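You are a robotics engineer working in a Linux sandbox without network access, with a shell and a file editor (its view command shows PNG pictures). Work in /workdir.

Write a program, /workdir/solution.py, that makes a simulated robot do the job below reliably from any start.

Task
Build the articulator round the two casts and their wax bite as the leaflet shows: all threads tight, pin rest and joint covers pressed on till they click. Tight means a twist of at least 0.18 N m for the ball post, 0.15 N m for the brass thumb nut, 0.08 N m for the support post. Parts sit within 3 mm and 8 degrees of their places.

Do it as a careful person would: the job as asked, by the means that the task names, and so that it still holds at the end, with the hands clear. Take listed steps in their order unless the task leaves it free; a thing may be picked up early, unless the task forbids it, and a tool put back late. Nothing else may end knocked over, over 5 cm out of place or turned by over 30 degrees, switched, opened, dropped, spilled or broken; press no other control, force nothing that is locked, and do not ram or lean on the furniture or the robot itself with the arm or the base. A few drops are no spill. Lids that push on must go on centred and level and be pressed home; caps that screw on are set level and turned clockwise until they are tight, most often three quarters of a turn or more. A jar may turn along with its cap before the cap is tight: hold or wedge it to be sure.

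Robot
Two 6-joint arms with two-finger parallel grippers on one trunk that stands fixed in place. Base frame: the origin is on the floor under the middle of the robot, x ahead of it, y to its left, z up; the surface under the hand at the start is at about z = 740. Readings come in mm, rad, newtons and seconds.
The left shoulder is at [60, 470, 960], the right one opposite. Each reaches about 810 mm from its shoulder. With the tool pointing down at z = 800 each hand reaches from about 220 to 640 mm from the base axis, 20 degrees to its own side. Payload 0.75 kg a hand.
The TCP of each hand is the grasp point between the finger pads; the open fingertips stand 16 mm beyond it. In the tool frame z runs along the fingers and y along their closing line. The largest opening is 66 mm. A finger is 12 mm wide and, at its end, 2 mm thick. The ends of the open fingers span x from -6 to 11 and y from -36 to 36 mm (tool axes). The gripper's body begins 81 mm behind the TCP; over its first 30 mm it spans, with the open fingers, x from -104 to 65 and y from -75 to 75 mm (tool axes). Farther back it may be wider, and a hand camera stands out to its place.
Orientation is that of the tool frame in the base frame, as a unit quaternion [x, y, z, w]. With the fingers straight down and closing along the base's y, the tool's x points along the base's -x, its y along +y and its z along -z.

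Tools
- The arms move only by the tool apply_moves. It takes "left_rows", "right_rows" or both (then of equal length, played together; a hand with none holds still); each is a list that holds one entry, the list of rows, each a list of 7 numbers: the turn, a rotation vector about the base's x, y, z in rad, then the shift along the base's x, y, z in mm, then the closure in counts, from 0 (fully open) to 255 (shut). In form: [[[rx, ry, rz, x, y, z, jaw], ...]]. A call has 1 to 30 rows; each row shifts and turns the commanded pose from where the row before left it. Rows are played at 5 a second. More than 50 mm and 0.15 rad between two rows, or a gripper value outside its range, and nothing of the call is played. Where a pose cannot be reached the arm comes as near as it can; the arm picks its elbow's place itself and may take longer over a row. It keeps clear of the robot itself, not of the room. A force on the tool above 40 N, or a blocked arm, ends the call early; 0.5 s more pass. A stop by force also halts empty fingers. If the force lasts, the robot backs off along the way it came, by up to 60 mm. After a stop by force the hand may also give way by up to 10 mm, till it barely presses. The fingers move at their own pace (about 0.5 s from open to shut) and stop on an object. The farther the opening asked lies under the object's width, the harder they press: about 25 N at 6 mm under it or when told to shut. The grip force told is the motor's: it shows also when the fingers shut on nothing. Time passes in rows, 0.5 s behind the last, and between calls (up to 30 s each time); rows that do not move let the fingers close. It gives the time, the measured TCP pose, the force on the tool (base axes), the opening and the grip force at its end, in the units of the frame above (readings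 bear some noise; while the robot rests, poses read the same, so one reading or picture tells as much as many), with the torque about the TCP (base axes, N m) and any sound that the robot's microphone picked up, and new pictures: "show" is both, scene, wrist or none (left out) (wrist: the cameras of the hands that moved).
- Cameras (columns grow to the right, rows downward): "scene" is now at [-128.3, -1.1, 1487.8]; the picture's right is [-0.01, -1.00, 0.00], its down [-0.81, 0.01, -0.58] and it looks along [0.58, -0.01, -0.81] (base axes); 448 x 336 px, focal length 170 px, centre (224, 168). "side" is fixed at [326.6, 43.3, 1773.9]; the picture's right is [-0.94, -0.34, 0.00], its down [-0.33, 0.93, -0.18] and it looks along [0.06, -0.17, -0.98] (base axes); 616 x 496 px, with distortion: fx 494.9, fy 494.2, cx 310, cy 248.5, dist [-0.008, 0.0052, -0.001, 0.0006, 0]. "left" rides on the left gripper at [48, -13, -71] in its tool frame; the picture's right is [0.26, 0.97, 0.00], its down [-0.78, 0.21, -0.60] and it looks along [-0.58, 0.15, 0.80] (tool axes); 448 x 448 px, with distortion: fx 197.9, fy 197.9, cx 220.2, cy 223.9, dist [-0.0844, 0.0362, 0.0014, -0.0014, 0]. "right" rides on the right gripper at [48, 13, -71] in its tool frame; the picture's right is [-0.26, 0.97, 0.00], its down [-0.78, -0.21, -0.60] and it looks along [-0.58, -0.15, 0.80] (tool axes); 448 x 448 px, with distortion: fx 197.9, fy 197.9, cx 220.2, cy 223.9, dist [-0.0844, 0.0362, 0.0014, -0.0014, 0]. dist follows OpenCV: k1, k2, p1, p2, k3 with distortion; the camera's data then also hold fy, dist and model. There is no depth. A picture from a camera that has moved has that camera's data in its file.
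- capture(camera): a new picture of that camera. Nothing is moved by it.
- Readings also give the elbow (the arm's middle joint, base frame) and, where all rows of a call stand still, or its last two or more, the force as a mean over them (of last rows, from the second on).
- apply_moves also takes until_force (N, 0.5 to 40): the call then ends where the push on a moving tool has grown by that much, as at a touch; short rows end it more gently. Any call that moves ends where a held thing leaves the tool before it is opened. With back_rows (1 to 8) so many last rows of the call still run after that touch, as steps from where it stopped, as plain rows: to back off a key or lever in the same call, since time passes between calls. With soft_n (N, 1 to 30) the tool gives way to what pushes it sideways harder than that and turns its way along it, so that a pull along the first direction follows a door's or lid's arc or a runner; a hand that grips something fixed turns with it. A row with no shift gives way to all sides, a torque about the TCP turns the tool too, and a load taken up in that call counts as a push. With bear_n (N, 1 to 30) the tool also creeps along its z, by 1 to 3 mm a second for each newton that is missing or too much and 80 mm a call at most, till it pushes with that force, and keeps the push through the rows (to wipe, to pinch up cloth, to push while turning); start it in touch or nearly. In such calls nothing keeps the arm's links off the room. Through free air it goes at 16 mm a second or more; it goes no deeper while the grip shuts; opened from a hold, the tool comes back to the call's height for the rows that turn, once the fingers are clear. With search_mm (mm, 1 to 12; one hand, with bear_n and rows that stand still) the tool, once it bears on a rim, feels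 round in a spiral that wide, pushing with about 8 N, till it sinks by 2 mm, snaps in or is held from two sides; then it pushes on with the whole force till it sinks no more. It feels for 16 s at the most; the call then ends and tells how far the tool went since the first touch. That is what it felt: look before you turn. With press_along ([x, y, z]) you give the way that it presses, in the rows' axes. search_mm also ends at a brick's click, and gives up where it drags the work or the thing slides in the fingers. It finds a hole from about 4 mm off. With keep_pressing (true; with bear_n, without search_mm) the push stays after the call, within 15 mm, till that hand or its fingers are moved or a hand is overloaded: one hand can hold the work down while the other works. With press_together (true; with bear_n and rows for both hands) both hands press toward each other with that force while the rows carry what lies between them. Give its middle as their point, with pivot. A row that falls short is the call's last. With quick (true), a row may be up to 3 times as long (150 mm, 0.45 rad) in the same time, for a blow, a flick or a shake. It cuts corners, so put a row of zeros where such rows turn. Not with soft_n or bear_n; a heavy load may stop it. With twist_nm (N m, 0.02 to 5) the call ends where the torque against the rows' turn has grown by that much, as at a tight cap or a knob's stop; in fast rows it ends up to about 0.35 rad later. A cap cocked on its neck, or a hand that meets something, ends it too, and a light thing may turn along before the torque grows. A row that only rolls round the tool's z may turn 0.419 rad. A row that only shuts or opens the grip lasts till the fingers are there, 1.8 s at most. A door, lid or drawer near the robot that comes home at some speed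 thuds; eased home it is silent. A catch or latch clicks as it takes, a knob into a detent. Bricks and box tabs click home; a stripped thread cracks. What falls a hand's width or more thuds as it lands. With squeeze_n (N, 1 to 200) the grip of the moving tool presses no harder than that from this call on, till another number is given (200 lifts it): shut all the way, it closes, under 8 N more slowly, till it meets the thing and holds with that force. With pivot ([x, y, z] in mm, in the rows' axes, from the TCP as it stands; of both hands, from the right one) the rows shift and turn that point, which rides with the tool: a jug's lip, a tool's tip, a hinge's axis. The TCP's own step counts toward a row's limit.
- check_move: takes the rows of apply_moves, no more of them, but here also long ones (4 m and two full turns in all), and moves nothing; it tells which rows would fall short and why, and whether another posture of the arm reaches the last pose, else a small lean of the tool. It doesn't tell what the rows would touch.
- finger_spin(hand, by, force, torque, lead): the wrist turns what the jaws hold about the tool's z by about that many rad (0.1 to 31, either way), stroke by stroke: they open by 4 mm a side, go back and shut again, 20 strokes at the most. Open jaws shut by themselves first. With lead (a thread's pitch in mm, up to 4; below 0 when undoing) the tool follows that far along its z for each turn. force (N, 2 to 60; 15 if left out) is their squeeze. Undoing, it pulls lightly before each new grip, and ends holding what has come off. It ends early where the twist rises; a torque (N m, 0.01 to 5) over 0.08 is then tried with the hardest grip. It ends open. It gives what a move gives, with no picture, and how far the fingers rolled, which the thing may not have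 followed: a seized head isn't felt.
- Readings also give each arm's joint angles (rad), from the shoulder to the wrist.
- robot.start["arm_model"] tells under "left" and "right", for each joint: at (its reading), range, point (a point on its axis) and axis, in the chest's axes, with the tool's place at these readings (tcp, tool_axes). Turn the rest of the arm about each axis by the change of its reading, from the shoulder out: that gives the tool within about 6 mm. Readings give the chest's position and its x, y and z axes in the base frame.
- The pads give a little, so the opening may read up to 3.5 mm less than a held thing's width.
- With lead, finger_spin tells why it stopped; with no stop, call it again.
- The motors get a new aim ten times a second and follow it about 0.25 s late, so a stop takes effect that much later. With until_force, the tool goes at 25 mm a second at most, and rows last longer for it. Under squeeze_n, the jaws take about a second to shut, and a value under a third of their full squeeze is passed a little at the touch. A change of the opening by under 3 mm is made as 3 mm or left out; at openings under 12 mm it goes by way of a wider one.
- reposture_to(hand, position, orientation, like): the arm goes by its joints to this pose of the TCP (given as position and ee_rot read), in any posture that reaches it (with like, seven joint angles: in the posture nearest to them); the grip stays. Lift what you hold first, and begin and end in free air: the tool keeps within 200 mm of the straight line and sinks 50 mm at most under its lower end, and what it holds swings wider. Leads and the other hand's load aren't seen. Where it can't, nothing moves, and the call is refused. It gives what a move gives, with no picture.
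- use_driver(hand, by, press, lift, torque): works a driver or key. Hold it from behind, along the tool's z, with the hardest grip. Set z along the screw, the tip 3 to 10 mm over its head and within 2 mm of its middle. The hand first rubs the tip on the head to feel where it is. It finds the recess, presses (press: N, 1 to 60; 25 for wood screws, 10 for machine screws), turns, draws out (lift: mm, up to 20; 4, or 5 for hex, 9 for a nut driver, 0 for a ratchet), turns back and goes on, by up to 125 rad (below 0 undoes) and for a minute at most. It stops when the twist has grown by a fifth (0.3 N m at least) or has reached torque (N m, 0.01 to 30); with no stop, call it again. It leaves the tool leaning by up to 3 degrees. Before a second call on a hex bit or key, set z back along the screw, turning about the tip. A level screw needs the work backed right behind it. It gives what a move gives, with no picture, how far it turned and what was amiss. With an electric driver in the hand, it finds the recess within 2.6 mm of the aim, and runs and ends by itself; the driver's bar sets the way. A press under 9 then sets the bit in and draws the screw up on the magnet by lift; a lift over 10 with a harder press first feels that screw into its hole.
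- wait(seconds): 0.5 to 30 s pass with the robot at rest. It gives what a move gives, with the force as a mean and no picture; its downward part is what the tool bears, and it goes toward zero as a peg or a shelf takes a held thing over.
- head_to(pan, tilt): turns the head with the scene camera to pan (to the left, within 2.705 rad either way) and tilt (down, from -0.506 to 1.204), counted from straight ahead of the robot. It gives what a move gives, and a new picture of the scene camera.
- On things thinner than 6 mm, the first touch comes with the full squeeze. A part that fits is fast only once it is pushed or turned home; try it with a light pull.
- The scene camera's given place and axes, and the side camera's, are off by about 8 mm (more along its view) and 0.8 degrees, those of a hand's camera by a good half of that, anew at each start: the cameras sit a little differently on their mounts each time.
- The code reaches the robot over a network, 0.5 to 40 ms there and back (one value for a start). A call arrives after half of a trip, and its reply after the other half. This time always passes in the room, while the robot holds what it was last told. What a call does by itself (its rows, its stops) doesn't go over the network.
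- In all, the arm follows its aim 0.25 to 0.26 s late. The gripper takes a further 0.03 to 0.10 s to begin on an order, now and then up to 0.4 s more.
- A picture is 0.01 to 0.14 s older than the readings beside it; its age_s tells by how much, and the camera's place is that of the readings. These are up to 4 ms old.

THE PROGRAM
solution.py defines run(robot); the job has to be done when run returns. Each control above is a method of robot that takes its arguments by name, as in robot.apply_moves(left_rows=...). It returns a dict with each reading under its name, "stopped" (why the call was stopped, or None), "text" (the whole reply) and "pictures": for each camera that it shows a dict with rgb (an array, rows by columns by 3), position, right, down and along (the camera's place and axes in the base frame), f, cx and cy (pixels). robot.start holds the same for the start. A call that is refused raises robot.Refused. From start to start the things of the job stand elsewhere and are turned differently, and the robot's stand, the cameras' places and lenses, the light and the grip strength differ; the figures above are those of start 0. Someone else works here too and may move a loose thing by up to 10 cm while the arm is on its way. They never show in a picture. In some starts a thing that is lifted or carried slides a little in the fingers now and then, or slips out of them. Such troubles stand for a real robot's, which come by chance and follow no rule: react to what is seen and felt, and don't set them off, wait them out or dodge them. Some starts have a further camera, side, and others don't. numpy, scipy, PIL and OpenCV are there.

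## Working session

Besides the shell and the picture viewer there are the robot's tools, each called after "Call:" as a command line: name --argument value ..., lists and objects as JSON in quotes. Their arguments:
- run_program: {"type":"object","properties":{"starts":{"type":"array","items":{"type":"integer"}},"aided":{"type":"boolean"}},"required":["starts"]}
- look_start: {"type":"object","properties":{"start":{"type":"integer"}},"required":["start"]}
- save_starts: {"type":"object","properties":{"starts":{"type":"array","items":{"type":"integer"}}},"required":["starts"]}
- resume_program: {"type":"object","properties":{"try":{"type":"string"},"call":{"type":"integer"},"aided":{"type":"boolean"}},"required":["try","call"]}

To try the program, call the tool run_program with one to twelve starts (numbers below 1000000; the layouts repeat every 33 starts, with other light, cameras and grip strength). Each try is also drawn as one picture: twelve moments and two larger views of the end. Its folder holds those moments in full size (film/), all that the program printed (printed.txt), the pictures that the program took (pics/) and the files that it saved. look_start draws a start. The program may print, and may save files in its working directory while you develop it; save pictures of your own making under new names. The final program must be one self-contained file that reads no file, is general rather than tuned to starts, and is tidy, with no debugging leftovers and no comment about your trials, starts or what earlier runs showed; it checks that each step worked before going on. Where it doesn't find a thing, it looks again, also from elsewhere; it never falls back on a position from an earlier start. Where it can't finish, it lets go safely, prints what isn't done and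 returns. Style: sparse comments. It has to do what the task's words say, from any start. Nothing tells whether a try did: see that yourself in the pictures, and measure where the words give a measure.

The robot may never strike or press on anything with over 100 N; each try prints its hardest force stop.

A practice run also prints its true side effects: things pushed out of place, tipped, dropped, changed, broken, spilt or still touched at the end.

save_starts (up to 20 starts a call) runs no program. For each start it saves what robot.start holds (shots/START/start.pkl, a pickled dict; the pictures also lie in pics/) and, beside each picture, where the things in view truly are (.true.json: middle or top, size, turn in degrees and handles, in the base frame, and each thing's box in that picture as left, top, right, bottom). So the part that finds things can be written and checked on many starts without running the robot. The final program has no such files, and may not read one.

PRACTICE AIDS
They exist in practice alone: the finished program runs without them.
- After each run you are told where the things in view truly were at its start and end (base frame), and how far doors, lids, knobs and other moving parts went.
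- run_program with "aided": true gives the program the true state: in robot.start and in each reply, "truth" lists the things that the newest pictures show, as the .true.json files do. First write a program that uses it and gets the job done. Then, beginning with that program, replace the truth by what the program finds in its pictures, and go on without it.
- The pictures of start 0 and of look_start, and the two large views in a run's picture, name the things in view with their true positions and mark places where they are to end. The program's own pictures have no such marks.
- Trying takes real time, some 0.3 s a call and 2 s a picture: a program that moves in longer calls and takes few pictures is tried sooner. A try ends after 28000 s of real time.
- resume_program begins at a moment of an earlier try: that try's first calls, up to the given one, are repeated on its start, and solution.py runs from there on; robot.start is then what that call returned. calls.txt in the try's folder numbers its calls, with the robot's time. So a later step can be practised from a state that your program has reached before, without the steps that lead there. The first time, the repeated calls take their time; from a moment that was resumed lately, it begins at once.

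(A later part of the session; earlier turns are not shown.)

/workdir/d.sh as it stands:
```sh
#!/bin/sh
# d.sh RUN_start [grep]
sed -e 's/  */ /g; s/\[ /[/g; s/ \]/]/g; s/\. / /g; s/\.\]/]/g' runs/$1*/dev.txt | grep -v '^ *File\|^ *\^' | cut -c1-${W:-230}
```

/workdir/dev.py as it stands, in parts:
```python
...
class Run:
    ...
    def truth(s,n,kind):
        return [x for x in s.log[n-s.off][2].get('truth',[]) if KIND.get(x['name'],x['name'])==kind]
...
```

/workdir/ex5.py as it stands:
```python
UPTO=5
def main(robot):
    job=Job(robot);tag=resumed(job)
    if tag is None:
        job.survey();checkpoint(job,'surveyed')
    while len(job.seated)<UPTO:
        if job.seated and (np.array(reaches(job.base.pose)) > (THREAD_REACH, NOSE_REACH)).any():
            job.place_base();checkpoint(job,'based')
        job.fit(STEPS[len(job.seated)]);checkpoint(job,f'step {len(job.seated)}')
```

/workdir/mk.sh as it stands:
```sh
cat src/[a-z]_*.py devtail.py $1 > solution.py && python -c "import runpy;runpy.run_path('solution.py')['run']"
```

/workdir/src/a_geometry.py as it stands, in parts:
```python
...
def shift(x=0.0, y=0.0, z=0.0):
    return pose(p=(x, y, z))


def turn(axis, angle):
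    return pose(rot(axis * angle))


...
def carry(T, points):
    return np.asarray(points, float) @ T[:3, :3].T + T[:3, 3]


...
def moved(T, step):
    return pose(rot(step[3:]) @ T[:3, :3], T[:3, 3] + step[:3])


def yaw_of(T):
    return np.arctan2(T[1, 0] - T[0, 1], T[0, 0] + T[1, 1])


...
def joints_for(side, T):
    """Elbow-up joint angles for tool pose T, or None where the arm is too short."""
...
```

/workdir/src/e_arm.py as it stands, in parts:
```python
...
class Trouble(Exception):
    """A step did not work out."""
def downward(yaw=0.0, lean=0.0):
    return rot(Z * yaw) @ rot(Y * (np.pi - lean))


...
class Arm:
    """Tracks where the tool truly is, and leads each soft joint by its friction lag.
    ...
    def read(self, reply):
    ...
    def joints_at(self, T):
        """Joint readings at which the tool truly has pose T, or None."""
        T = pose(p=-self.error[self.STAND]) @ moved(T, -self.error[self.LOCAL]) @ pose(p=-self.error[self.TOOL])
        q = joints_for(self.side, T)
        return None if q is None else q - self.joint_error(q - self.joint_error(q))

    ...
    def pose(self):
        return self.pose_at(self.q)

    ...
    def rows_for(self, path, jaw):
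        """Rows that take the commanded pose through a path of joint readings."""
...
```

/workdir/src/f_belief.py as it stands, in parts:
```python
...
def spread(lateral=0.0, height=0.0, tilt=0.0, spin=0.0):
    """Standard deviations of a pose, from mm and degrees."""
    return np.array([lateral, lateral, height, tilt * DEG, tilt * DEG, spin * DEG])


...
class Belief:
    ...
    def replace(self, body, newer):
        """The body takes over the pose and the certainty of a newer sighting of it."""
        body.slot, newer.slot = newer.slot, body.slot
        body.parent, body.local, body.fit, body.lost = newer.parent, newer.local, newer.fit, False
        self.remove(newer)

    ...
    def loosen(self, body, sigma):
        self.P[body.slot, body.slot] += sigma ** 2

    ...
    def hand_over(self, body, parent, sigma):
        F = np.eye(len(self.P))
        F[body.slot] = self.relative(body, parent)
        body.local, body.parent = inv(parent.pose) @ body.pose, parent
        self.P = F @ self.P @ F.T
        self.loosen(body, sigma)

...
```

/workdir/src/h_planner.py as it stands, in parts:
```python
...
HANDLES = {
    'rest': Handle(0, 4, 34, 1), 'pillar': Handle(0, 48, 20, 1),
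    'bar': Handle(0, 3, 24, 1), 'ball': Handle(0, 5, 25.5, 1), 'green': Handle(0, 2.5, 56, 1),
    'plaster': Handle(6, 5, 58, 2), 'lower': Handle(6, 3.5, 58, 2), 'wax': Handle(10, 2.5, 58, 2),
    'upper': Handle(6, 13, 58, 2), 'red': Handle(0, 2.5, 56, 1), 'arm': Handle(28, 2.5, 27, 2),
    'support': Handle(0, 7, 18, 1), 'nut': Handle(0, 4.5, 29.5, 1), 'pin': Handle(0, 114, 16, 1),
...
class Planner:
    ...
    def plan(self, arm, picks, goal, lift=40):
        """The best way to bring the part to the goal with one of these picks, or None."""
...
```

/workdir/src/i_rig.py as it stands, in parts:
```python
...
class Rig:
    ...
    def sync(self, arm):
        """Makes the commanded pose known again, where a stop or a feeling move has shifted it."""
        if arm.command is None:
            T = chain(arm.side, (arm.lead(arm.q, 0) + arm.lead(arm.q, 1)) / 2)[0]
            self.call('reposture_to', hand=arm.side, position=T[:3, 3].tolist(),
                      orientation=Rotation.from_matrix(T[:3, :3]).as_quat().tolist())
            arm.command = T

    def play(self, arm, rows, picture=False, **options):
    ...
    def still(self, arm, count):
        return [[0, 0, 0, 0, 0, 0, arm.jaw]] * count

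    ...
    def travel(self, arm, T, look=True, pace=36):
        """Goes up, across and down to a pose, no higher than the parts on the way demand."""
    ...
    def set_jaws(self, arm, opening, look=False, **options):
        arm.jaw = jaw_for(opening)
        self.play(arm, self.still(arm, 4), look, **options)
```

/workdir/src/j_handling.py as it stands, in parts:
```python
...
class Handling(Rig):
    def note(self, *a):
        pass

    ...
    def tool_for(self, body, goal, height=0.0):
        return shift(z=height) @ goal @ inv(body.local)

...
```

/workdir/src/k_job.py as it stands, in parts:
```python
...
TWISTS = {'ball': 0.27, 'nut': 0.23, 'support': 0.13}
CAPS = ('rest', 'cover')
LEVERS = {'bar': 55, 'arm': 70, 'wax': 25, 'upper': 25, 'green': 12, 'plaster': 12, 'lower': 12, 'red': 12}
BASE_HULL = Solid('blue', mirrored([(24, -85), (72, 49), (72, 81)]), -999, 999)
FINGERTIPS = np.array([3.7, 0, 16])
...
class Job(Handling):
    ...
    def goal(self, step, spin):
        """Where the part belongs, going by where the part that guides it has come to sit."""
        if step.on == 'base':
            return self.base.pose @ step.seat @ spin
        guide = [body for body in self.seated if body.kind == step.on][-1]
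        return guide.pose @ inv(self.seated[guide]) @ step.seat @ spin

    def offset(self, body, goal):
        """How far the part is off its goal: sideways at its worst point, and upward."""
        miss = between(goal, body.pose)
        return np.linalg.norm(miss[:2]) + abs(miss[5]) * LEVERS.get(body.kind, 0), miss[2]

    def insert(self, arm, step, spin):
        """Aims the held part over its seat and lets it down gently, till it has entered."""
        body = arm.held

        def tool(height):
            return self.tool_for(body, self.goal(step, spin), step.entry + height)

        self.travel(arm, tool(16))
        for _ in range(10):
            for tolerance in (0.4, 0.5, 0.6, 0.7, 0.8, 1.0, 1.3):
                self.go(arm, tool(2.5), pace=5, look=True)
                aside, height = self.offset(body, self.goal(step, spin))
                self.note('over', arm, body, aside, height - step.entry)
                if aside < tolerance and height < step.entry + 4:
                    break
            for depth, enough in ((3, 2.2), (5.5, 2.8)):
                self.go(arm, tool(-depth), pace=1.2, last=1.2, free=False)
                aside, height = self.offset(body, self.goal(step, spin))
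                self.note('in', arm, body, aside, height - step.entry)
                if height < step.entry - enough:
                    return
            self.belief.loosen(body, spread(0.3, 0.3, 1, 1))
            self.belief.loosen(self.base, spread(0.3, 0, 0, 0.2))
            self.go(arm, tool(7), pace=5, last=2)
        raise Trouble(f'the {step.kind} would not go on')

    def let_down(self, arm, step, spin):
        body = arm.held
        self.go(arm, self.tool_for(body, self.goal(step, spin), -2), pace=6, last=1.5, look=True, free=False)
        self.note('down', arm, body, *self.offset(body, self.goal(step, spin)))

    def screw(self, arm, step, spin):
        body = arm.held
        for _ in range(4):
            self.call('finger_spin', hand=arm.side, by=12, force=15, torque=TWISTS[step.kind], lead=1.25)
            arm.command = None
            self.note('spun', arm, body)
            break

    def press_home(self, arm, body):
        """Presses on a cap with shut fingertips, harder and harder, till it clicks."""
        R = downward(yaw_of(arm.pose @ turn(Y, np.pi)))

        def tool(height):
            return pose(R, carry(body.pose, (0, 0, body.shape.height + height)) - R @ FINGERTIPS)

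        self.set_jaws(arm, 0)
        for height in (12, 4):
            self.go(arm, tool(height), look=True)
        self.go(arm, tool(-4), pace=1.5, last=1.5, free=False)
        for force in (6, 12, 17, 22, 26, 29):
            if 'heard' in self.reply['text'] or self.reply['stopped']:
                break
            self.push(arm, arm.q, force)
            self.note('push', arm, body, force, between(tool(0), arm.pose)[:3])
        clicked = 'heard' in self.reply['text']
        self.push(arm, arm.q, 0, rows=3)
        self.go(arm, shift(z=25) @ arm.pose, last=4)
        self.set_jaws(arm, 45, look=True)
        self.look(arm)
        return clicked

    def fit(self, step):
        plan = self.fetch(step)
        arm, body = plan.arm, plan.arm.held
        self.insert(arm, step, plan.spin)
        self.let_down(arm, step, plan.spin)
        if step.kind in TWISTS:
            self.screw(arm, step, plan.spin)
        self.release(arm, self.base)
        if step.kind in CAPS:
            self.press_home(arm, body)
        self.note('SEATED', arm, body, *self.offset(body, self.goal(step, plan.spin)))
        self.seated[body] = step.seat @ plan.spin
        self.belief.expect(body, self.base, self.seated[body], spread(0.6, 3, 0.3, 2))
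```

```bash
cd /workdir && W=170 ./d.sh 015 | grep -v ' aim \| hover \|lifted\|shut '
```

```text
#19 69s over rest fit 0.9 B[0.8 -63.7 24] y59.8 t0.3 TRUE[1.3 -63.2 22.9] y-40 t0 r w32.9 lean1 F[1 2 2] 1.01 1.3
#20 70s over rest fit 0.91 B[2 -62.8 24] y59.7 t0.5 TRUE[2.3 -63.2 22.9] y-40 t0 r w32.9 lean0 F[3 2 -5] 2.01 1.35
#21 72s over rest fit 0.92 B[1.9 -63.2 24.1] y60.0 t0.5 TRUE[2.3 -63.2 22.9] y-40 t0 r w32.9 lean0 F[0 0 -4] 1.92 1.39
#22 74s over rest fit 0.91 B[-0 -61.1 26.8] y59.9 t0.3 TRUE[0.2 -61.3 25.9] y-40 t1 r w32.9 lean1 F[8 6 -4] 1.92 4.06
#23 76s over rest fit 0.91 B[-0.3 -61.2 26.4] y59.8 t0.3 TRUE[0.2 -61.3 25.9] y-40 t1 r w32.9 lean1 F[8 6 -2] 1.85 3.71
#24 78s over rest fit 0.92 B[-0.1 -63.1 25] y59.9 t0.2 TRUE[0.3 -63.3 24.9] y-40 t1 r w32.9 lean1 F[7 5 -3] 0.14 2.32
#25 80s in rest fit 0.92 B[-0 -63.6 21.9] y60.0 t0.1 TRUE[0.3 -63.3 21.9] y-40 t1 r w32.9 lean1 F[-7 -7 5] 0.63 -0.78
#26 82s in rest fit 0.92 B[-0.1 -63.6 17] y60.2 t0.2 TRUE[0.3 -63.3 16.9] y-40 t1 r w32.9 lean1 F[-5 -6 1] 0.56 -5.68
#27 83s down rest fit 0.91 B[-0.3 -62.9 16.7] y60.0 t0.2 TRUE[-0.7 -63.4 15.9] y-40 t0 r w32.9 lean1 F[-11 -10 10] 0.33 2.47
#34 97s push rest fit 0.98 B[0.1 -63.1 17] y60.5 t0.9 TRUE[0.3 -63.3 15.9] y-38 t0 r w0.0 lean0 F[-3 -1 14] 6 [-0.2 0.1 -0.3]
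#35 100s push rest fit 0.98 B[0.1 -63.1 17] y60.5 t0.9 TRUE[0.3 -63.3 15.9] y-38 t0 r w0.0 lean0 F[-1 1 18] 12 [-0.2 -0.2 -0.4]
#36 102s push rest fit 0.98 B[0.1 -63.1 17] y60.5 t0.9 TRUE[0.3 -63.3 15.9] y-38 t0 r w0.0 lean1 F[5 6 21] 17 [-0.2 -0.2 -0.6]
 #37 apply_moves {} STOP None ['heard: snap']
#37 104s push rest fit 0.98 B[0.1 -63.1 17] y60.5 t0.9 TRUE[0.3 -63.3 14.9] y-38 t0 r w0.0 lean1 F[4 5 28] 22 [-0.2 0.3 -1.6]
#40 109s SEATED rest fit 0.99 B[0.1 -63 16.8] y60.3 t1.0 TRUE[0.3 -63.3 14.9] y-37 t0 r w44.6 lean1 F[-2 -1 -4] 0.13 2.61
CHECKPOINT step 1 call 40
#40 109s base goal [387.2 -112.4] -135.45 ['ball']
#50 135s down ball fit 0.79 W[310.7 -238.8 740.5] y-13.2 t0.4 TRUE[311 -242 740.3] y-91 t0 r w24.2 lean0 F[-2 -1 14]
#52 139s left ball fit 0.8 W[311.2 -238.6 740] y-12.8 t0.0 TRUE[311 -242 740.3] y-91 t0 r w36.2 lean0 F[-0 0 -5]
#58 162s tow base fit 0.5 W[385.1 -113.4 738.8] y-136.4 t1.8 TRUE[388.7 -111.3 740] y-129 t0 r w32.2 lean0 F[-8 -9 -1]
CHECKPOINT based call 60
#70 199s down pillar fit 0.72 W[329.9 20.3 740.1] y-30.5 t0.2 TRUE[326 16 740] y-120 t0 l w19.0 lean0 F[0 0 5]
#72 203s left pillar fit 0.73 W[329.8 20.7 740] y-30.3 t0.0 TRUE[326 16 740] y-120 t0 l w31.0 lean0 F[0 0 -4]
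#81 234s over pillar fit 0.83 B[-54.2 66 108.2] y76.7 t0.1 TRUE[-54.1 64.7 108] y-17 t0 r w19.0 lean0 F[0 0 1] 1.08 0.46
#82 237s over pillar fit 0.83 B[-53.8 66 107.3] y76.1 t0.2 TRUE[-54.1 64.7 107] y-19 t0 r w19.0 lean1 F[-5 -4 0] 1.36 -0.41
#83 239s over pillar fit 0.79 B[-54.4 66.1 108.9] y74.9 t0.2 TRUE[-54.1 64.7 109] y-20 t0 r w19.0 lean1 F[-11 -10 -2] 1.03 1.21
#84 240s over pillar fit 0.76 B[-54.3 66.2 108.9] y74.9 t0.2 TRUE[-54.1 64.7 109] y-20 t0 r w19.0 lean1 F[-7 -6 -2] 1.05 1.22
#85 242s over pillar fit 0.79 B[-54.4 66.1 110.7] y74.7 t0.2 TRUE[-54.9 64.1 110] y-20 t0 r w19.0 lean1 F[-12 -9 -3] 0.97 3.03
#86 244s over pillar fit 0.84 B[-55.5 63.6 108.4] y74.9 t0.5 TRUE[-55 62.7 108] y-20 t0 r w19.0 lean1 F[1 -0 1] 1.77 0.7
#87 245s over pillar fit 0.84 B[-52.3 65.5 110.4] y74.8 t0.3 TRUE[-52.1 63.8 110] y-20 t1 r w19.0 lean1 F[5 4 -3] 2.5 2.73
#88 248s in pillar fit 0.84 B[-54.4 65.9 106.7] y74.8 t0.1 TRUE[-54.9 64.1 107] y-20 t0 r w19.0 lean0 F[-1 -1 1] 0.78 -1.01
#89 250s in pillar fit 0.84 B[-55.7 66 103.4] y74.8 t0.3 TRUE[-55.5 64.9 103] y-20 t0 r w19.0 lean0 F[4 2 3] 1.07 -4.35
#90 254s down pillar fit 0.9 B[-56.3 65.6 14.2] y75.2 t0.3 TRUE[-56.3 64.2 15] y-20 t0 r w19.0 lean0 F[0 -0 3] 1.14 -0.03
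#92 258s SEATED pillar fit 0.84 B[-56.2 65.4 13.9] y75.0 t0.4 TRUE[-56.3 64.2 15] y-20 t0 r w31.0 lean0 F[-1 -0 -5] 0.94 -0.33
CHECKPOINT step 2 call 92
#104 296s down pillar fit 0.68 W[330.7 58.8 739.8] y-57.5 t0.2 TRUE[326 54 740] y-149 t0 l w19.0 lean0 F[-2 4 7]
#106 300s left pillar fit 0.73 W[330.2 59.3 740] y-56.6 t0.0 TRUE[326 55 740] y-149 t0 l w31.0 lean1 F[0 -1 -4]
#115 331s over pillar fit 0.9 B[56 64.8 111.2] y45.5 t0.3 TRUE[56 63.8 112] y-48 t1 r w19.0 lean10 F[1 1 3] 0.56 3.48
#116 333s over pillar fit 0.89 B[55.4 65.3 109.8] y45.4 t0.2 TRUE[56 63.8 111] y-49 t0 r w19.0 lean10 F[-5 -3 -0] 0.34 2.1
#117 335s in pillar fit 0.89 B[56.3 65 105.7] y45.1 t0.2 TRUE[56 63.8 107] y-49 t0 r w19.0 lean10 F[2 2 3] 0.64 -2.04
#118 336s in pillar fit 0.89 B[55.5 65.9 103] y44.9 t0.2 TRUE[55.4 64.6 104] y-49 t0 r w18.7 lean10 F[1 2 2] 0.67 -4.65
#119 341s down pillar fit 0.81 B[53.9 65.6 13] y44.6 t0.2 TRUE[54 64.7 15] y-50 t0 r w18.7 lean10 F[2 0 7] 1.47 -1.19
#121 346s SEATED pillar fit 0.92 B[54.5 65.4 12.2] y43.9 t1.1 TRUE[54.6 63.9 15] y-49 t0 r w30.7 lean10 F[-1 0 -4] 0.9 -1.97
CHECKPOINT step 3 call 121
#128 368s over bar fit 0.8 B[1 66.5 110.4] y179.7 t0.1 TRUE[-0.1 64.7 110] y0 t0 r w23.3 lean18 F[1 0 3] 1.96 2.66
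#129 370s over bar fit 0.79 B[1 65.7 108.7] y180.0 t0.2 TRUE[-0.1 64.7 108] y0 t0 r w23.3 lean18 F[-7 -5 -1] 1.12 1.01
#130 372s over bar fit 0.84 B[0.3 65.4 109.3] y180.0 t0.1 TRUE[-0.9 64.1 109] y0 t0 r w23.3 lean18 F[-6 -6 -1] 0.44 1.59
#131 374s in bar fit 0.84 B[0.2 64.5 105] y-180.0 t0.3 TRUE[-0.2 63.3 104] y0 t0 r w23.3 lean18 F[-0 -1 2] 0.55 -2.71
#132 376s down bar fit 0.63 B[-1.5 64.8 95.5] y-179.9 t0.7 TRUE[-1.6 63.5 96] y0 t1 r w23.3 lean19 F[-7 -6 20] 1.68 11.25
#134 381s SEATED bar fit 0.93 B[-0.8 64.7 96.6] y-180.0 t0.2 TRUE[-1.6 63.5 96] y0 t1 r w35.3 lean19 F[-1 -0 -5] 0.95 12.36
CHECKPOINT step 4 call 134
#143 408s over ball fit 0.65 B[-54.5 65.8 108.9] y104.7 t0.2 TRUE[-54.9 64.1 108.3] y26 t0 r w24.7 lean0 F[12 10 -1] 1.08 1.21
#144 410s over ball fit 0.7 B[-55.2 64.8 110] y105.1 t0.1 TRUE[-55.7 63.5 109.3] y26 t0 r w24.7 lean0 F[10 10 -2] 0.21 2.27
#145 412s in ball fit 0.7 B[-55.3 64.9 108.4] y105.1 t0.1 TRUE[-55.7 63.5 108.3] y26 t0 r w24.7 lean0 F[0 -1 8] 0.16 0.67
#146 414s in ball fit 0.7 B[-55.6 65 108.2] y105.1 t0.3 TRUE[-55.7 63.5 108.3] y26 t0 r w24.7 lean0 F[4 3 14] 0.4 0.46
#148 418s over ball fit 0.72 B[-54.9 65 111] y104.5 t0.2 TRUE[-55.7 63.5 110.3] y26 t0 r w24.7 lean0 F[-1 -1 1] 0.36 3.28
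#149 420s in ball fit 0.72 B[-55.2 65.5 108.5] y104.8 t0.1 TRUE[-55.7 63.5 108.3] y26 t0 r w24.7 lean0 F[4 2 12] 0.47 0.78
#150 422s in ball fit 0.72 B[-55.9 65.6 108.4] y104.9 t0.2 TRUE[-56.3 64.2 108.3] y26 t0 r w24.7 lean0 F[-0 -1 9] 0.89 0.68
#152 426s over ball fit 0.72 B[-55.6 65.4 113.4] y104.9 t0.3 TRUE[-56.3 64.2 112.3] y26 t0 r w24.7 lean0 F[8 7 -1] 0.53 5.66
#153 428s over ball fit 0.69 B[-54.2 65.7 109.3] y105.9 t0.2 TRUE[-54.9 64.1 108.3] y27 t0 r w24.7 lean0 F[-2 -2 2] 1.31 1.6
#154 430s over ball fit 0.7 B[-54.1 65.6 109.5] y105.4 t0.0 TRUE[-54.9 64.1 108.3] y26 t1 r w24.7 lean0 F[-10 -9 -0] 1.22 1.8
#155 431s over ball fit 0.64 B[-54.4 65.6 109.6] y105.0 t0.1 TRUE[-55.5 64.9 108.3] y26 t1 r w24.7 lean0 F[-10 -8 0] 0.97 1.91
#156 433s over ball fit 0.71 B[-56.1 65.5 109.7] y105.0 t0.0 TRUE[-57.7 64.4 108.3] y26 t1 r w24.7 lean0 F[-10 -9 -0] 1.03 2.03
#157 435s over ball fit 0.71 B[-56 63.6 111.1] y105.3 t0.3 TRUE[-57.2 62.2 109.3] y26 t1 r w24.7 lean0 F[7 6 -1] 1.61 3.43
#158 437s over ball fit 0.66 B[-56.1 62.6 109.9] y105.1 t0.3 TRUE[-57.4 60.8 108.3] y25 t0 r w24.7 lean0 F[3 2 2] 2.59 2.14
#159 439s in ball fit 0.66 B[-57.1 63.2 109.3] y105.0 t0.6 TRUE[-58 61.6 108.3] y25 t0 r w24.7 lean0 F[-1 0 7] 2.61 1.62
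#160 441s in ball fit 0.66 B[-57.9 63.6 109.2] y105.0 t0.8 TRUE[-58.6 62.3 108.3] y25 t0 r w24.7 lean1 F[4 4 14] 3.03 1.5
#162 444s over ball fit 0.62 B[-54.6 64.6 110.8] y104.8 t0.4 TRUE[-55.7 63.5 109.3] y25 t1 r w24.7 lean0 F[-6 -6 -0] 0.78 3.09
#163 446s over ball fit 0.63 B[-56.7 65.1 110.2] y104.5 t0.3 TRUE[-58.5 63.7 108.3] y25 t1 r w24.7 lean0 F[6 6 -2] 1.46 2.45
#164 448s over ball fit 0.69 B[-55 66.1 112.4] y104.8 t0.3 TRUE[-56.9 65 110.3] y25 t1 r w24.7 lean0 F[4 4 -3] 1.11 4.67
#165 450s over ball fit 0.66 B[-54.6 65.7 110.1] y104.8 t0.3 TRUE[-56.3 64.2 108.3] y25 t1 r w24.7 lean1 F[-9 -8 -1] 0.89 2.39
#166 452s over ball fit 0.68 B[-56.4 65.2 110.7] y105.3 t0.3 TRUE[-57.7 64.4 109.3] y26 t0 r w24.7 lean0 F[10 10 -0] 1.22 2.99
#167 453s over ball fit 0.64 B[-54.4 65.1 110.6] y104.8 t0.1 TRUE[-56.3 64.2 109.3] y25 t1 r w24.7 lean0 F[0 0 -4] 0.85 2.88
#168 456s in ball fit 0.64 B[-57.3 66.2 109.8] y104.9 t0.7 TRUE[-58.3 65.2 108.3] y25 t0 r w24.7 lean0 F[1 2 10] 2.39 2.05
#169 458s in ball fit 0.64 B[-57.9 66.4 109.4] y105.0 t1.0 TRUE[-59.1 64.5 108.3] y25 t1 r w24.7 lean1 F[6 5 13] 2.94 1.74
#171 461s over ball fit 0.7 B[-53.6 65.6 109.9] y105.2 t0.8 TRUE[-54.9 64.1 108.3] y25 t2 r w24.7 lean0 F[-2 -2 -0] 1.74 2.2
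#172 463s over ball fit 0.64 B[-56.6 65.5 109.5] y105.3 t0.3 TRUE[-58.5 63.7 107.3] y25 t1 r w24.7 lean0 F[11 9 -1] 1.44 1.75
#173 465s over ball fit 0.66 B[-55.7 64.9 109.7] y104.8 t0.3 TRUE[-57.1 63.6 108.3] y25 t1 r w24.7 lean1 F[12 9 -1] 0.5 1.98
#174 467s in ball fit 0.66 B[-56.1 65.5 107.2] y105.0 t0.5 TRUE[-57.7 64.4 106.3] y24 t5 r w24.7 lean1 F[-3 -3 3] 1.0 -0.47
#175 469s in ball fit 0.66 B[-56 65.7 106.2] y105.0 t0.5 TRUE[-58.5 63.7 105.3] y23 t7 r w24.7 lean1 F[2 2 4] 1.01 -1.46
#177 473s over ball fit 0.68 B[-54.7 63.8 109.1] y105.1 t2.5 TRUE[-55 62.7 107.3] y16 t2 r w24.2 lean1 F[3 3 3] 1.36 1.36
#178 476s over ball fit 0.67 B[-54.1 65.3 109.8] y105.4 t0.3 TRUE[-54.9 64.1 108.3] y16 t1 r w24.2 lean2 F[-11 -9 -2] 1.18 2.07
#179 478s over ball fit 0.69 B[-54.8 63.9 110.2] y105.1 t0.2 TRUE[-55.7 63.5 108.3] y15 t1 r w24.2 lean2 F[-12 -9 -1] 1.19 2.52
#180 479s over ball fit 0.67 B[-54.8 65.5 110.2] y104.5 t0.2 TRUE[-56.3 64.2 108.3] y15 t1 r w24.2 lean2 F[-13 -9 -1] 0.57 2.47
#181 482s in ball fit 0.67 B[-54.6 65.5 102.7] y104.6 t0.3 TRUE[-55.5 64.9 101.3] y15 t0 r w24.5 lean2 F[4 3 4] 0.78 -4.95
#182 483s down ball fit 0.6 B[-55.3 65.6 100.8] y104.2 t0.4 TRUE[-55.5 64.9 101.3] y14 t0 r w24.2 lean2 F[3 4 16] 0.55 4.56
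 #183 finger_spin {'hand': 'right', 'by': 12, 'force': 15, 'torque': 0.27, 'lead': 1.25} STOP the arm has no room for the strokes ['fingers rolled: 3.857', 'strokes: 6']
#183 536s spun ball fit 0.6 B[-55.9 65.3 108.8] y-78.8 t4.7 TRUE[-55.7 63.5 100.3] y154 t0 r w24.7 lean3 F[-7 -5 -1]
#186 540s SEATED ball fit 0.55 B[-57.2 66.7 108.5] y-78.9 t2.5 TRUE[-55.7 63.5 100.3] y154 t0 r w36.7 lean3 F[-1 -1 -4] 2.62 12.28
CHECKPOINT step 5 call 186
```

```bash
cd /workdir && cat >> dev.py <<'E'
def commands(r,side='right'):
    T=None;out={}
    for i,(n,kw,o) in enumerate(r.log):
        if n=='reposture_to' and kw['hand']==side: T=pose(Rotation.from_quat(kw['orientation']).as_matrix(),kw['position'])
        elif n=='apply_moves' and side+'_rows' in kw and T is not None:
            for row in kw[side+'_rows'][0]: T=moved(T,np.r_[row[3:6],row[:3]])
        if o.get('stopped') or n=='finger_spin': T=None
        if T is not None and 'time' in o: out[i+r.off]=(joints_for(side,T),Arm(side,o).q,o)
    return out
E
python - <<'E'
import sys;sys.path.insert(0,'/workdir')
from dev import *
np.set_printoptions(precision=0,linewidth=200,formatter={'float':lambda x:'%4.0f'%x})
r=Run('015');C=commands(r)
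for n in range(142,173):
    c,q,o=C[n];c0,q0,_=C[n-1]
    print(n,'dc',(c-c0)*1000,'dq',(q-q0)*1000,'lag',(q-c)*1000)
last=None
for n in range(128,186):
    t=r.truth(n,'bar')
    if t and t[0]['foot_top_z']!=last: last=t[0]['foot_top_z'];print(n,last,end='; ')
E
```

```text
Traceback (most recent call last):
  File "<stdin>", line 6, in <module>
KeyError: 142
```

```bash
cd /workdir && sed -i "s/^        if o.get('stopped') or n=='finger_spin': T=None/&\n        for l in r.L:\n            if l[0]==i+r.off and l[2]: T=l[2]['arms'][side=='right']['command']/" dev.py && python - <<'E'
import sys;sys.path.insert(0,'/workdir')
from dev import *
np.set_printoptions(precision=0,linewidth=200,formatter={'float':lambda x:'%3.0f'%x})
r=Run('015');C=commands(r)
for n in range(142,173):
    c,q,o=C[n];c0,q0,_=C[n-1]
    print(n,'dc',((c-c0)*1000)[:5],'dq',((q-q0)*1000)[:5],'lag',((q-c)*1000)[:5])
last=None
for n in range(128,186):
    t=r.truth(n,'bar')
    if t and t[0]['foot_top_z']!=last: last=t[0]['foot_top_z'];print(n,last,end='; ')
E
```

```text
142 dc [-23 522 -1167 -10 695] dq [-22 499 -1180 -11 703] lag [  2  12  -2  -4   4]
143 dc [  0 -40  40  -1 -49] dq [ -0  -2  45  -4 -52] lag [  1  50   3  -6   1]
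144 dc [  0  -1  -0   0  -0] dq [  0  -1  -1   5  -1] lag [  1  50   2  -1   1]
145 dc [  0  46   9  -0 -14] dq [  0   0   5  -0  -7] lag [  1   4  -2  -2   8]
146 dc [ -0   3   4   0  -6] dq [ -1  -1   2   1  -4] lag [  0   0  -3  -0  11]
147 dc [ -0 -53 -29  -0  36] dq [ -0  -8 -10  -1  21] lag [  0  46  16  -1  -4]
148 dc [  1  45  17  -1 -15] dq [  1   7   2   0  -9] lag [  0   8   2  -0   3]
149 dc [ -0   4  14   2 -22] dq [ -0   1   8  -1 -12] lag [  0   5  -5  -3  13]
150 dc [  0   3   4  -0  -6] dq [  0  -0   1  -1  -4] lag [  1   2  -7  -4  14]
151 dc [  0 -52 -32   2  37] dq [ -0  -2 -19  -0  29] lag [  1  52   5  -6   7]
152 dc [ -0   2  19   2 -17] dq [ -1  -2  10   0 -14] lag [  0  48  -5  -7   9]
153 dc [  3  44   1 -11  -2] dq [ -0   0  15  -2 -15] lag [ -3   4   9   2  -3]
154 dc [  2   5 -15  -1   7] dq [  1   5  -9  -3   9] lag [ -3   4  15   1  -2]
155 dc [  1   3  -7  -0   4] dq [  0   1  -2  -0   1] lag [ -4   2  20   1  -5]
156 dc [  1   3  -6  -0   5] dq [  1  11 -21   1  14] lag [ -4  10   5   2   4]
157 dc [  0 -44   9   1  -2] dq [  5  -8   9  -6  -6] lag [  1  47   5  -4  -0]
158 dc [ -4  42  -2   6   2] dq [ -1   1   4   8  -5] lag [  4   6  10  -2  -7]
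159 dc [ -2   8   4  -3 -13] dq [ -1   1  -0   1  -5] lag [  5  -1   6   2   0]
160 dc [  0   3   4  -0  -6] dq [ -1   2  -3   1  -1] lag [  4  -2  -1   3   5]
161 dc [  0 -54 -22  -0  37] dq [ -2  -3  -5  -1  27] lag [  2  49  17   2  -5]
162 dc [  0  46   3  -2 -16] dq [  2   4  -3  -7  -4] lag [  4   8  11  -2   7]
163 dc [ -0 -44  11  -1 -10] dq [ -1  -0   3   3 -14] lag [  3  52   2   1   4]
164 dc [ -1   0  -1   3  14] dq [ -2  -6   3  -1   5] lag [  2  46   6  -2  -5]
165 dc [  0  44  -8   5   0] dq [  0  10 -10   1  10] lag [  2  12   4  -7   5]
166 dc [  0 -38   4   1  -6] dq [ -0  -1  -1   4  -7] lag [  1  50  -1  -4   4]
167 dc [  0   0   0  -5   5] dq [  0  -6  11  -1  -1] lag [  1  44  10  -0  -2]
168 dc [  0  44   4   0 -16] dq [  0   3  -3  -3 -12] lag [  1   3   3  -4   2]
169 dc [  0   3   4   4  -6] dq [ -0  -1   3   1  -6] lag [  1  -1   3  -7   2]
170 dc [  0 -12 -20  -0  37] dq [ -1  -2   3   3  17] lag [  0   9  26  -4 -17]
171 dc [  1   5  -4  -1  -2] dq [  0   0   0   0   0] lag [ -1   4  30  -3 -16]
172 dc [  4 -48  34  -8 -38] dq [  1  -0   2  -2 -16] lag [ -4  52  -2   3   6]
128 [850.0, 862.0]; 129 [848.0, 860.0]; 130 [848.0, 861.0]; 131 [844.0, 857.0]; 132 [836.0, 848.0]; 169 [836.0, 849.0]; 170 [825.0, 837.0]; 
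```

```bash
cd /workdir && python - <<'E'
p='src/k_job.py';s=open(p).read()
a=s.index('    def insert(');b=s.index('    def press_home(')
s=s[:a]+'''    def insert(self, arm, step, spin):
        """Lets the held part down onto its seat in short steps. Where it catches, it is lifted and aimed anew."""
        body, ledge, proud = arm.held, step.entry, PROUD.get(step.kind, 0)

        def go(height, **options):
            self.go(arm, self.tool_for(body, self.goal(step, spin), height), **options)
            self.note('over' if options.get('look') else 'in', arm, body, *self.offset(body, self.goal(step, spin)), float(height))
            return self.offset(body, self.goal(step, spin))

        self.travel(arm, self.tool_for(body, self.goal(step, spin), ledge + 18))
        for _ in range(12):
            free = ledge > step.entry - 4
            for tolerance in (0.5, 0.6, 0.7, 0.85, 1.0, 1.3)[:None if free else 2]:
                aside, height = go(ledge + 5, pace=5, look=True, free=free)
                if aside < tolerance:
                    break
            for depth in (ledge - 3.5, ledge - 7, *np.arange(ledge - 13, -9, -8)):
                depth = max(depth, proud - 3.5)
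                _, height = go(depth, pace=1.5 if depth > ledge - 14 else 3, last=1.5, free=False)
                if height < proud + 1.8:
                    return
                if height > depth + 3.4:
                    break
            ledge = step.entry if height > step.entry - 4 else height
            self.belief.loosen(body, spread(0.3, 0.3, 1, 1))
            self.belief.loosen(self.base, spread(0.3, 0, 0, 0.2))
            go(ledge + 9 if ledge == step.entry else ledge + 4, pace=5, last=2, free=False)
        raise Trouble(f'the {step.kind} would not go on')

    def roll(self, arm, q, angle, **options):
        """Rolls the wrist to this joint angle, with the other joints at q."""
        self.sync(arm)
        return self.play(arm, arm.rows_for([np.r_[q[:5], angle]], arm.jaw) + self.still(arm, 2), **options)

    def screw(self, arm, step, spin):
        body, q = arm.held, arm.q
        self.belief.hand_over(body, self.base, spread(0.3, 3, 0.5, 0))
        arm.held = None
        handle = HANDLES[step.kind]

        def say(tag):
            r = self.reply
            lag = None if arm.command is None else 1000 * (joints_for(arm.side, arm.command) - arm.q)[5]
            self.note(tag, arm, body, 'q5', arm.q[5], 'lag', lag, 'Tz', float(r['right_ft_torque'][2]), r['right_grasp_force'])
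            self.note('   ', None, self.base)

        for _ in range(8):
            done = not self.roll(arm, q, 2.75, twist_nm=0.1)
            say('stroke')
            if done:
                break
            self.set_jaws(arm, handle.width + 10)
            T = pose(downward(yaw_of(arm.pose @ turn(Y, np.pi))), carry(self.goal(step, spin), (0, 0, handle.tips + 17.5)))
            q = arm.joints_at(T)
            self.roll(arm, q, -2.75)
            self.set_jaws(arm, 0)
            say('regrip')
        self.set_jaws(arm, handle.width + 10)
        self.roll(arm, q, 0)
        self.set_jaws(arm, 0)
        for angle in (0.01, 0.02, 0.03, 0.04, 0.06, 0.08, 0.1, 0.14, 0.2, 0.3):
            self.roll(arm, q, angle)
            say('tighten')
        arm.held = body

'''+s[b:]
s=s.replace("        self.let_down(arm, step, plan.spin)\n","")
s=s.replace("CAPS = ('rest', 'cover')\n","CAPS = ('rest', 'cover')\nPROUD = {'rest': 1.8, 'cover': 1.8, 'ball': 4.5, 'nut': 4.5, 'support': 4.5}\n")
s=s.replace("""        self.go(arm, shift(z=25) @ arm.pose, last=4)
""","""        self.belief.loosen(body, spread(0, 2))
        self.go(arm, shift(z=25) @ arm.pose, last=4)
""")
open(p,'w').write(s)
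E
sed -i 's/UPTO=5/UPTO=6/' ex5.py; sh mk.sh ex5.py
```

```text
(no output)
```

Call:
resume_program --try "015_start8" --call 121 --aided true

```text
start 8: the program ran to its end; ended at 578 s after 104 calls; force stops 1, the hardest at 54 N; side effects: none; picture: runs/016_start8/film.png
truly, at the start (base frame, mm): articulator base middle [506.0, -162.0, 794.0], turned -95.0 degrees; pillar middle [528.0, 185.0, 781.0], turned -90.0 degrees; pillar middle [476.0, 185.0, 781.0], turned -90.0 degrees; cross bar middle [400.0, 37.0, 746.0], turned -106.0 degrees; green mounting plate middle [349.0, -412.0, 747.0], turned -80.0 degrees; plaster block middle [568.0, -308.0, 751.0], turned -88.0 degrees; lower cast middle [490.0, -389.0, 752.0], turned -77.0 degrees; wax bite middle [377.0, -301.0, 745.0], turned -56.0 degrees; upper cast middle [458.0, -298.0, 754.0], turned -88.0 degrees; plaster block middle [504.0, -504.0, 751.0], turned -99.0 degrees; red mounting plate middle [621.0, -436.0, 756.0], turned -88.0 degrees; upper arm middle [587.0, 63.0, 751.0], turned -90.0 degrees; guide pin middle [579.0, 186.0, 812.0], turned -90.0 degrees; ball post middle [475.0, 6.0, 758.0], turned -90.0 degrees; ball post middle [317.0, -133.0, 758.0], turned -89.0 degrees; pin rest middle [344.0, -205.0, 748.0], turned -102.0 degrees
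truly, at the end (base frame, mm): articulator base middle [388.0, -111.0, 794.0], turned -129.0 degrees; pillar middle [405.0, -195.0, 790.0], turned -179.0 degrees; pillar middle [474.0, -109.0, 790.0], turned -149.0 degrees; cross bar middle [440.0, -153.0, 831.0], turned -129.0 degrees; green mounting plate middle [349.0, -412.0, 747.0], turned -80.0 degrees; plaster block middle [568.0, -308.0, 751.0], turned -88.0 degrees; lower cast middle [490.0, -389.0, 752.0], turned -77.0 degrees; wax bite middle [377.0, -301.0, 745.0], turned -56.0 degrees; upper cast middle [458.0, -298.0, 754.0], turned -88.0 degrees; plaster block middle [504.0, -504.0, 751.0], turned -99.0 degrees; red mounting plate middle [621.0, -436.0, 756.0], turned -88.0 degrees; upper arm middle [587.0, 63.0, 751.0], turned -90.0 degrees; guide pin middle [579.0, 186.0, 812.0], turned -90.0 degrees; ball post middle [327.0, 13.0, 758.0], turned -89.0 degrees; ball post middle [474.0, -110.0, 859.0], turned 37.0 degrees; pin rest middle [341.0, -72.0, 763.0], turned -168.0 degrees
lution.py", line 1351, in follow
    raise Trouble('a move was stopped: ' + self.reply['stopped'])
<run_path>.Trouble: a move was stopped: stopped in row 2 (right hand): the force on the tool passed its limit at 54 N (the readings are from after the stop); the commanded pose is now the measured one
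```

```bash
cd /workdir; W=190 ./d.sh 016 | grep -v ' aim \| hover \|lifted\|shut ' | sed -e 's/fit [0-9.None]* //; s/ lean[0-9]*//; s/^\(#[0-9]*\) [0-9]*s/\1/' | awk '/^#[0-9]+ base/{if($0~/TRUE/){sub(/.*TRUE/,"");if($0!=l)print "   base",$0;l=$0};next}{print}' | head -110
```

```text
#129 over bar B[0.4 65.5 113.2] y179.7 t0.3 TRUE[-0.9 64.1 113] y0 t0 r w23.3 F[2 0 2] 0.72 29.0 28.5
#130 over bar B[2.6 64.6 110.2] y-179.8 t0.7 TRUE[1.2 63.2 110] y0 t1 r w23.3 F[-7 -5 -1] 2.67 25.98 28.5
#131 over bar B[0.8 64.4 112.2] y-179.9 t0.5 TRUE[-0.2 63.3 112] y0 t1 r w23.3 F[1 1 -4] 1.02 27.98 28.5
#132 over bar B[-1.2 64.7 114.5] y-179.8 t0.3 TRUE[-1.6 63.5 114] y0 t0 r w23.3 F[6 6 -4] 1.53 30.29 28.5
#133 over bar B[-1.1 66.3 114.2] y179.6 t0.4 TRUE[-1.5 64.9 114] y0 t1 r w23.3 F[9 5 -3] 2.06 30.03 28.5
#134 over bar B[-0.3 64.6 113.3] y-179.9 t0.3 TRUE[-1.6 63.5 113] y0 t0 r w23.3 F[7 7 -3] 0.74 29.08 28.5
#135 in bar B[-0.4 64.5 106.5] y-180.0 t0.3 TRUE[-1.6 63.5 106] y0 t0 r w23.3 F[2 1 2] 0.77 22.27 20.0
#136 in bar B[-0.6 64.4 101.3] y179.9 t0.3 TRUE[-1.6 63.5 101] y0 t0 r w23.3 F[0 0 2] 0.94 17.08 16.5
#137 in bar B[-0.9 64.8 96.3] y179.9 t0.2 TRUE[-1.6 63.5 96] y0 t0 r w23.3 F[1 1 4] 1.01 12.1 10.5
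#138 in bar B[-1.5 65 95.6] y180.0 t0.6 TRUE[-1.6 63.5 96] y0 t1 r w23.3 F[-6 -6 19] 1.54 11.4 2.5
#139 in bar B[1.1 64.7 98.1] y-179.8 t0.1 TRUE[0.5 63.9 98] y0 t1 r w23.3 F[2 2 -6] 1.23 13.86 15.4
#140 over bar B[1.5 64.7 98.4] y179.9 t0.8 TRUE[0.5 63.9 99] y0 t1 r w23.3 F[0 0 -6] 1.5 14.16 16.4
#141 over bar B[0.2 64.8 99.6] y-179.9 t0.5 TRUE[-0.9 64.1 100] y0 t0 r w23.3 F[8 6 -3] 0.33 15.36 16.4
#142 in bar B[-0.4 66 94.8] y179.6 t0.5 TRUE[-1.5 64.9 95] y0 t1 r w23.3 F[-0 -1 7] 1.43 10.6 7.9
#143 in bar B[-0.4 65.9 94.7] y179.7 t0.3 TRUE[-1.5 64.9 95] y0 t1 r w23.3 F[-3 -4 10] 1.3 10.54 4.4
#144 in bar B[1.3 65.3 95.6] y179.6 t0.5 TRUE[0.5 63.9 96] y0 t1 r w23.3 F[-1 -1 -5] 1.69 11.42 14.54
#145 over bar B[1.3 65.3 98.2] y179.6 t0.5 TRUE[0.5 63.9 98] y0 t1 r w23.3 F[1 -0 -5] 1.59 14.01 15.54
#146 over bar B[1.6 65.3 98.8] y-179.9 t0.2 TRUE[0.5 63.9 99] y0 t1 r w23.3 F[0 1 -6] 1.6 14.65 15.54
#147 in bar B[0.2 65 91.1] y-179.9 t0.3 TRUE[-0.9 64.1 91] y0 t1 r w23.3 F[-3 -2 2] 0.22 6.94 7.04
#148 in bar B[0.2 65 88.4] y-180.0 t0.3 TRUE[-0.9 64.1 88] y0 t1 r w23.3 F[1 0 1] 0.17 4.25 3.54
#149 in bar B[-0.2 65.3 84.9] y-180.0 t0.4 TRUE[-0.9 64.1 85] y0 t1 r w23.3 F[-1 0 5] 0.42 0.65 -2.46
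#151 SEATED bar B[0 65.6 85.4] y180.0 t0.1 TRUE[-0.9 64.1 85] y0 t0 r w35.3 F[-1 0 -5] 0.57 1.22
CHECKPOINT step 4 call 151
#159 over ball B[-55.2 65.3 111.4] y90.0 t0.4 TRUE[-55.7 63.5 111.3] y13 t0 r w24.7 F[12 10 -1] 0.23 15.24 16.5
#160 in ball B[-55 65.6 101.1] y89.8 t0.1 TRUE[-55.5 64.9 101.3] y12 t0 r w24.7 F[4 2 2] 0.66 4.95 8.0
#161 stroke ball B[-55 65.6 101.1] y89.8 t0.1 TRUE[-55.5 64.9 100.3] y-141 t0 r w24.7 F[1 1 11] q5 2.75 lag 3.61 Tz 0.02 31.4
   base [388.7 -112.3 740] y-129 t0
#164 regrip ball B[-55 65.6 101.1] y89.8 t0.1 TRUE[-55.5 64.9 100.3] y-141 t0 r w24.2 F[-7 -4 0] q5 3.06 lag -5824.14 Tz 0.07 31.4
#165 stroke ball B[-55 65.6 101.1] y89.8 t0.1 TRUE[-55.5 64.9 100.3] y-97 t0 r w24.2 F[-9 -6 3] q5 2.28 lag 453.15 Tz -0.04 30.7
#168 regrip ball B[-55 65.6 101.1] y89.8 t0.1 TRUE[-55.5 64.9 100.3] y-97 t0 r w25.0 F[8 7 0] q5 3.05 lag -5816.33 Tz 0.05 30.6
#169 stroke ball B[-55 65.6 101.1] y89.8 t0.1 TRUE[-55.5 64.9 100.3] y-53 t0 r w25.0 F[-0 0 5] q5 2.28 lag 450.06 Tz -0.03 31.5
#172 regrip ball B[-55 65.6 101.1] y89.8 t0.1 TRUE[-55.5 64.9 100.3] y-53 t0 r w24.2 F[3 3 3] q5 3.06 lag -5823.54 Tz -0.02 31.0
#173 stroke ball B[-55 65.6 101.1] y89.8 t0.1 TRUE[-55.5 64.9 101.3] y-9 t0 r w24.2 F[-0 -1 3] q5 2.28 lag 449.56 Tz -0.08 30.7
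#176 regrip ball B[-55 65.6 101.1] y89.8 t0.1 TRUE[-55.5 64.9 101.3] y-9 t0 r w24.7 F[-4 -4 2] q5 3.06 lag -5823.59 Tz 0.0 31.2
#177 stroke ball B[-55 65.6 101.1] y89.8 t0.1 TRUE[-54.9 64.1 101.3] y36 t0 r w24.7 F[-7 -6 -1] q5 2.28 lag 454.47 Tz -0.02 31.0
#180 regrip ball B[-55 65.6 101.1] y89.8 t0.1 TRUE[-54.9 64.1 101.3] y36 t0 r w24.5 F[2 2 1] q5 3.06 lag -5821.83 Tz 0.05 31.3
#181 stroke ball B[-55 65.6 101.1] y89.8 t0.1 TRUE[-54.9 64.1 101.3] y80 t0 r w24.5 F[-7 -6 0] q5 2.28 lag 452.53 Tz -0.08 30.7
#184 regrip ball B[-55 65.6 101.1] y89.8 t0.1 TRUE[-55.5 64.9 101.3] y80 t0 r w24.7 F[7 6 5] q5 3.06 lag -5826.23 Tz 0.03 30.6
#185 stroke ball B[-55 65.6 101.1] y89.8 t0.1 TRUE[-54.9 64.1 102.3] y125 t0 r w24.7 F[-6 -6 0] q5 2.29 lag 447.62 Tz -0.04 31.1
#188 regrip ball B[-55 65.6 101.1] y89.8 t0.1 TRUE[-55.5 64.9 101.3] y125 t0 r w24.5 F[-5 -5 0] q5 3.06 lag -5824.95 Tz 0.0 31.0
#189 stroke ball B[-55 65.6 101.1] y89.8 t0.1 TRUE[-54.9 64.1 101.3] y170 t0 r w24.5 F[-8 -6 -0] q5 2.29 lag 448.77 Tz -0.04 30.5
#192 regrip ball B[-55 65.6 101.1] y89.8 t0.1 TRUE[-55.5 64.9 101.3] y169 t0 r w24.7 F[3 3 0] q5 3.06 lag -5822.51 Tz 0.02 31.0
#196 tighten ball B[-55 65.6 101.1] y89.8 t0.1 TRUE[-55.5 64.9 101.3] y169 t0 r w24.7 F[-1 -1 1] q5 3.06 lag -3064.77 Tz 0.04 31.4
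#197 tighten ball B[-55 65.6 101.1] y89.8 t0.1 TRUE[-55.5 64.9 101.3] y168 t0 r w24.7 F[3 5 7] q5 3.06 lag -3054.19 Tz 0.05 31.1
#198 tighten ball B[-55 65.6 101.1] y89.8 t0.1 TRUE[-55.5 64.9 101.3] y168 t0 r w24.7 F[2 4 7] q5 3.06 lag -3044.19 Tz 0.02 30.9
#199 tighten ball B[-55 65.6 101.1] y89.8 t0.1 TRUE[-55.5 64.9 101.3] y168 t1 r w24.7 F[4 5 8] q5 3.06 lag -3034.94 Tz 0.05 30.9
#200 tighten ball B[-55 65.6 101.1] y89.8 t0.1 TRUE[-55.5 64.9 101.3] y168 t1 r w24.7 F[5 6 8] q5 3.06 lag -3014.94 Tz 0.02 30.8
#201 tighten ball B[-55 65.6 101.1] y89.8 t0.1 TRUE[-55.5 64.9 101.3] y167 t1 r w24.7 F[0 3 7] q5 3.06 lag -2995.48 Tz -0.03 30.9
#202 tighten ball B[-55 65.6 101.1] y89.8 t0.1 TRUE[-54.9 64.1 101.3] y167 t1 r w24.7 F[0 2 6] q5 3.06 lag -2975.48 Tz -0.01 30.9
   base [389.7 -112.3 740] y-129 t0
#203 tighten ball B[-55 65.6 101.1] y89.8 t0.1 TRUE[-54.9 64.1 101.3] y167 t1 r w24.7 F[7 10 9] q5 3.06 lag -2936.06 Tz 0.03 30.7
#204 tighten ball B[-55 65.6 101.1] y89.8 t0.1 TRUE[-54.9 64.1 101.3] y166 t1 r w24.7 F[5 8 10] q5 3.06 lag -2876.02 Tz 0.03 30.9
#205 tighten ball B[-55 65.6 101.1] y89.8 t0.1 TRUE[-54.9 64.1 101.3] y166 t1 r w24.7 F[1 4 7] q5 3.06 lag -2775.52 Tz 0.04 31.3
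#207 SEATED ball B[-55.5 66.1 103.5] y90.7 t0.6 TRUE[-54.9 64.1 101.3] y166 t0 r w37.0 F[4 5 2] 1.15 7.3
CHECKPOINT step 5 call 207
#219 down ball W[330.8 18.8 740.5] y0.9 t0.2 TRUE[327 13 740.3] y-89 t0 l w24.2 F[-5 7 6]
#221 left ball W[330.4 18.4 740] y1.5 t0.0 TRUE[327 13 740.3] y-89 t0 l w36.2 F[1 -1 -4]
 #225 apply_moves {'show': 'wrist'} STOP stopped in row 2 (right hand): the force on the tool passed its limit at 54 N (the readings are from after the stop); the commanded pose is now the m
Traceback (most recent call last):
<run_path>.Trouble: a move was stopped: stopped in row 2 (right hand): the force on the tool passed its limit at 54 N (the readings are from after the stop); the commanded pose is now the me
```

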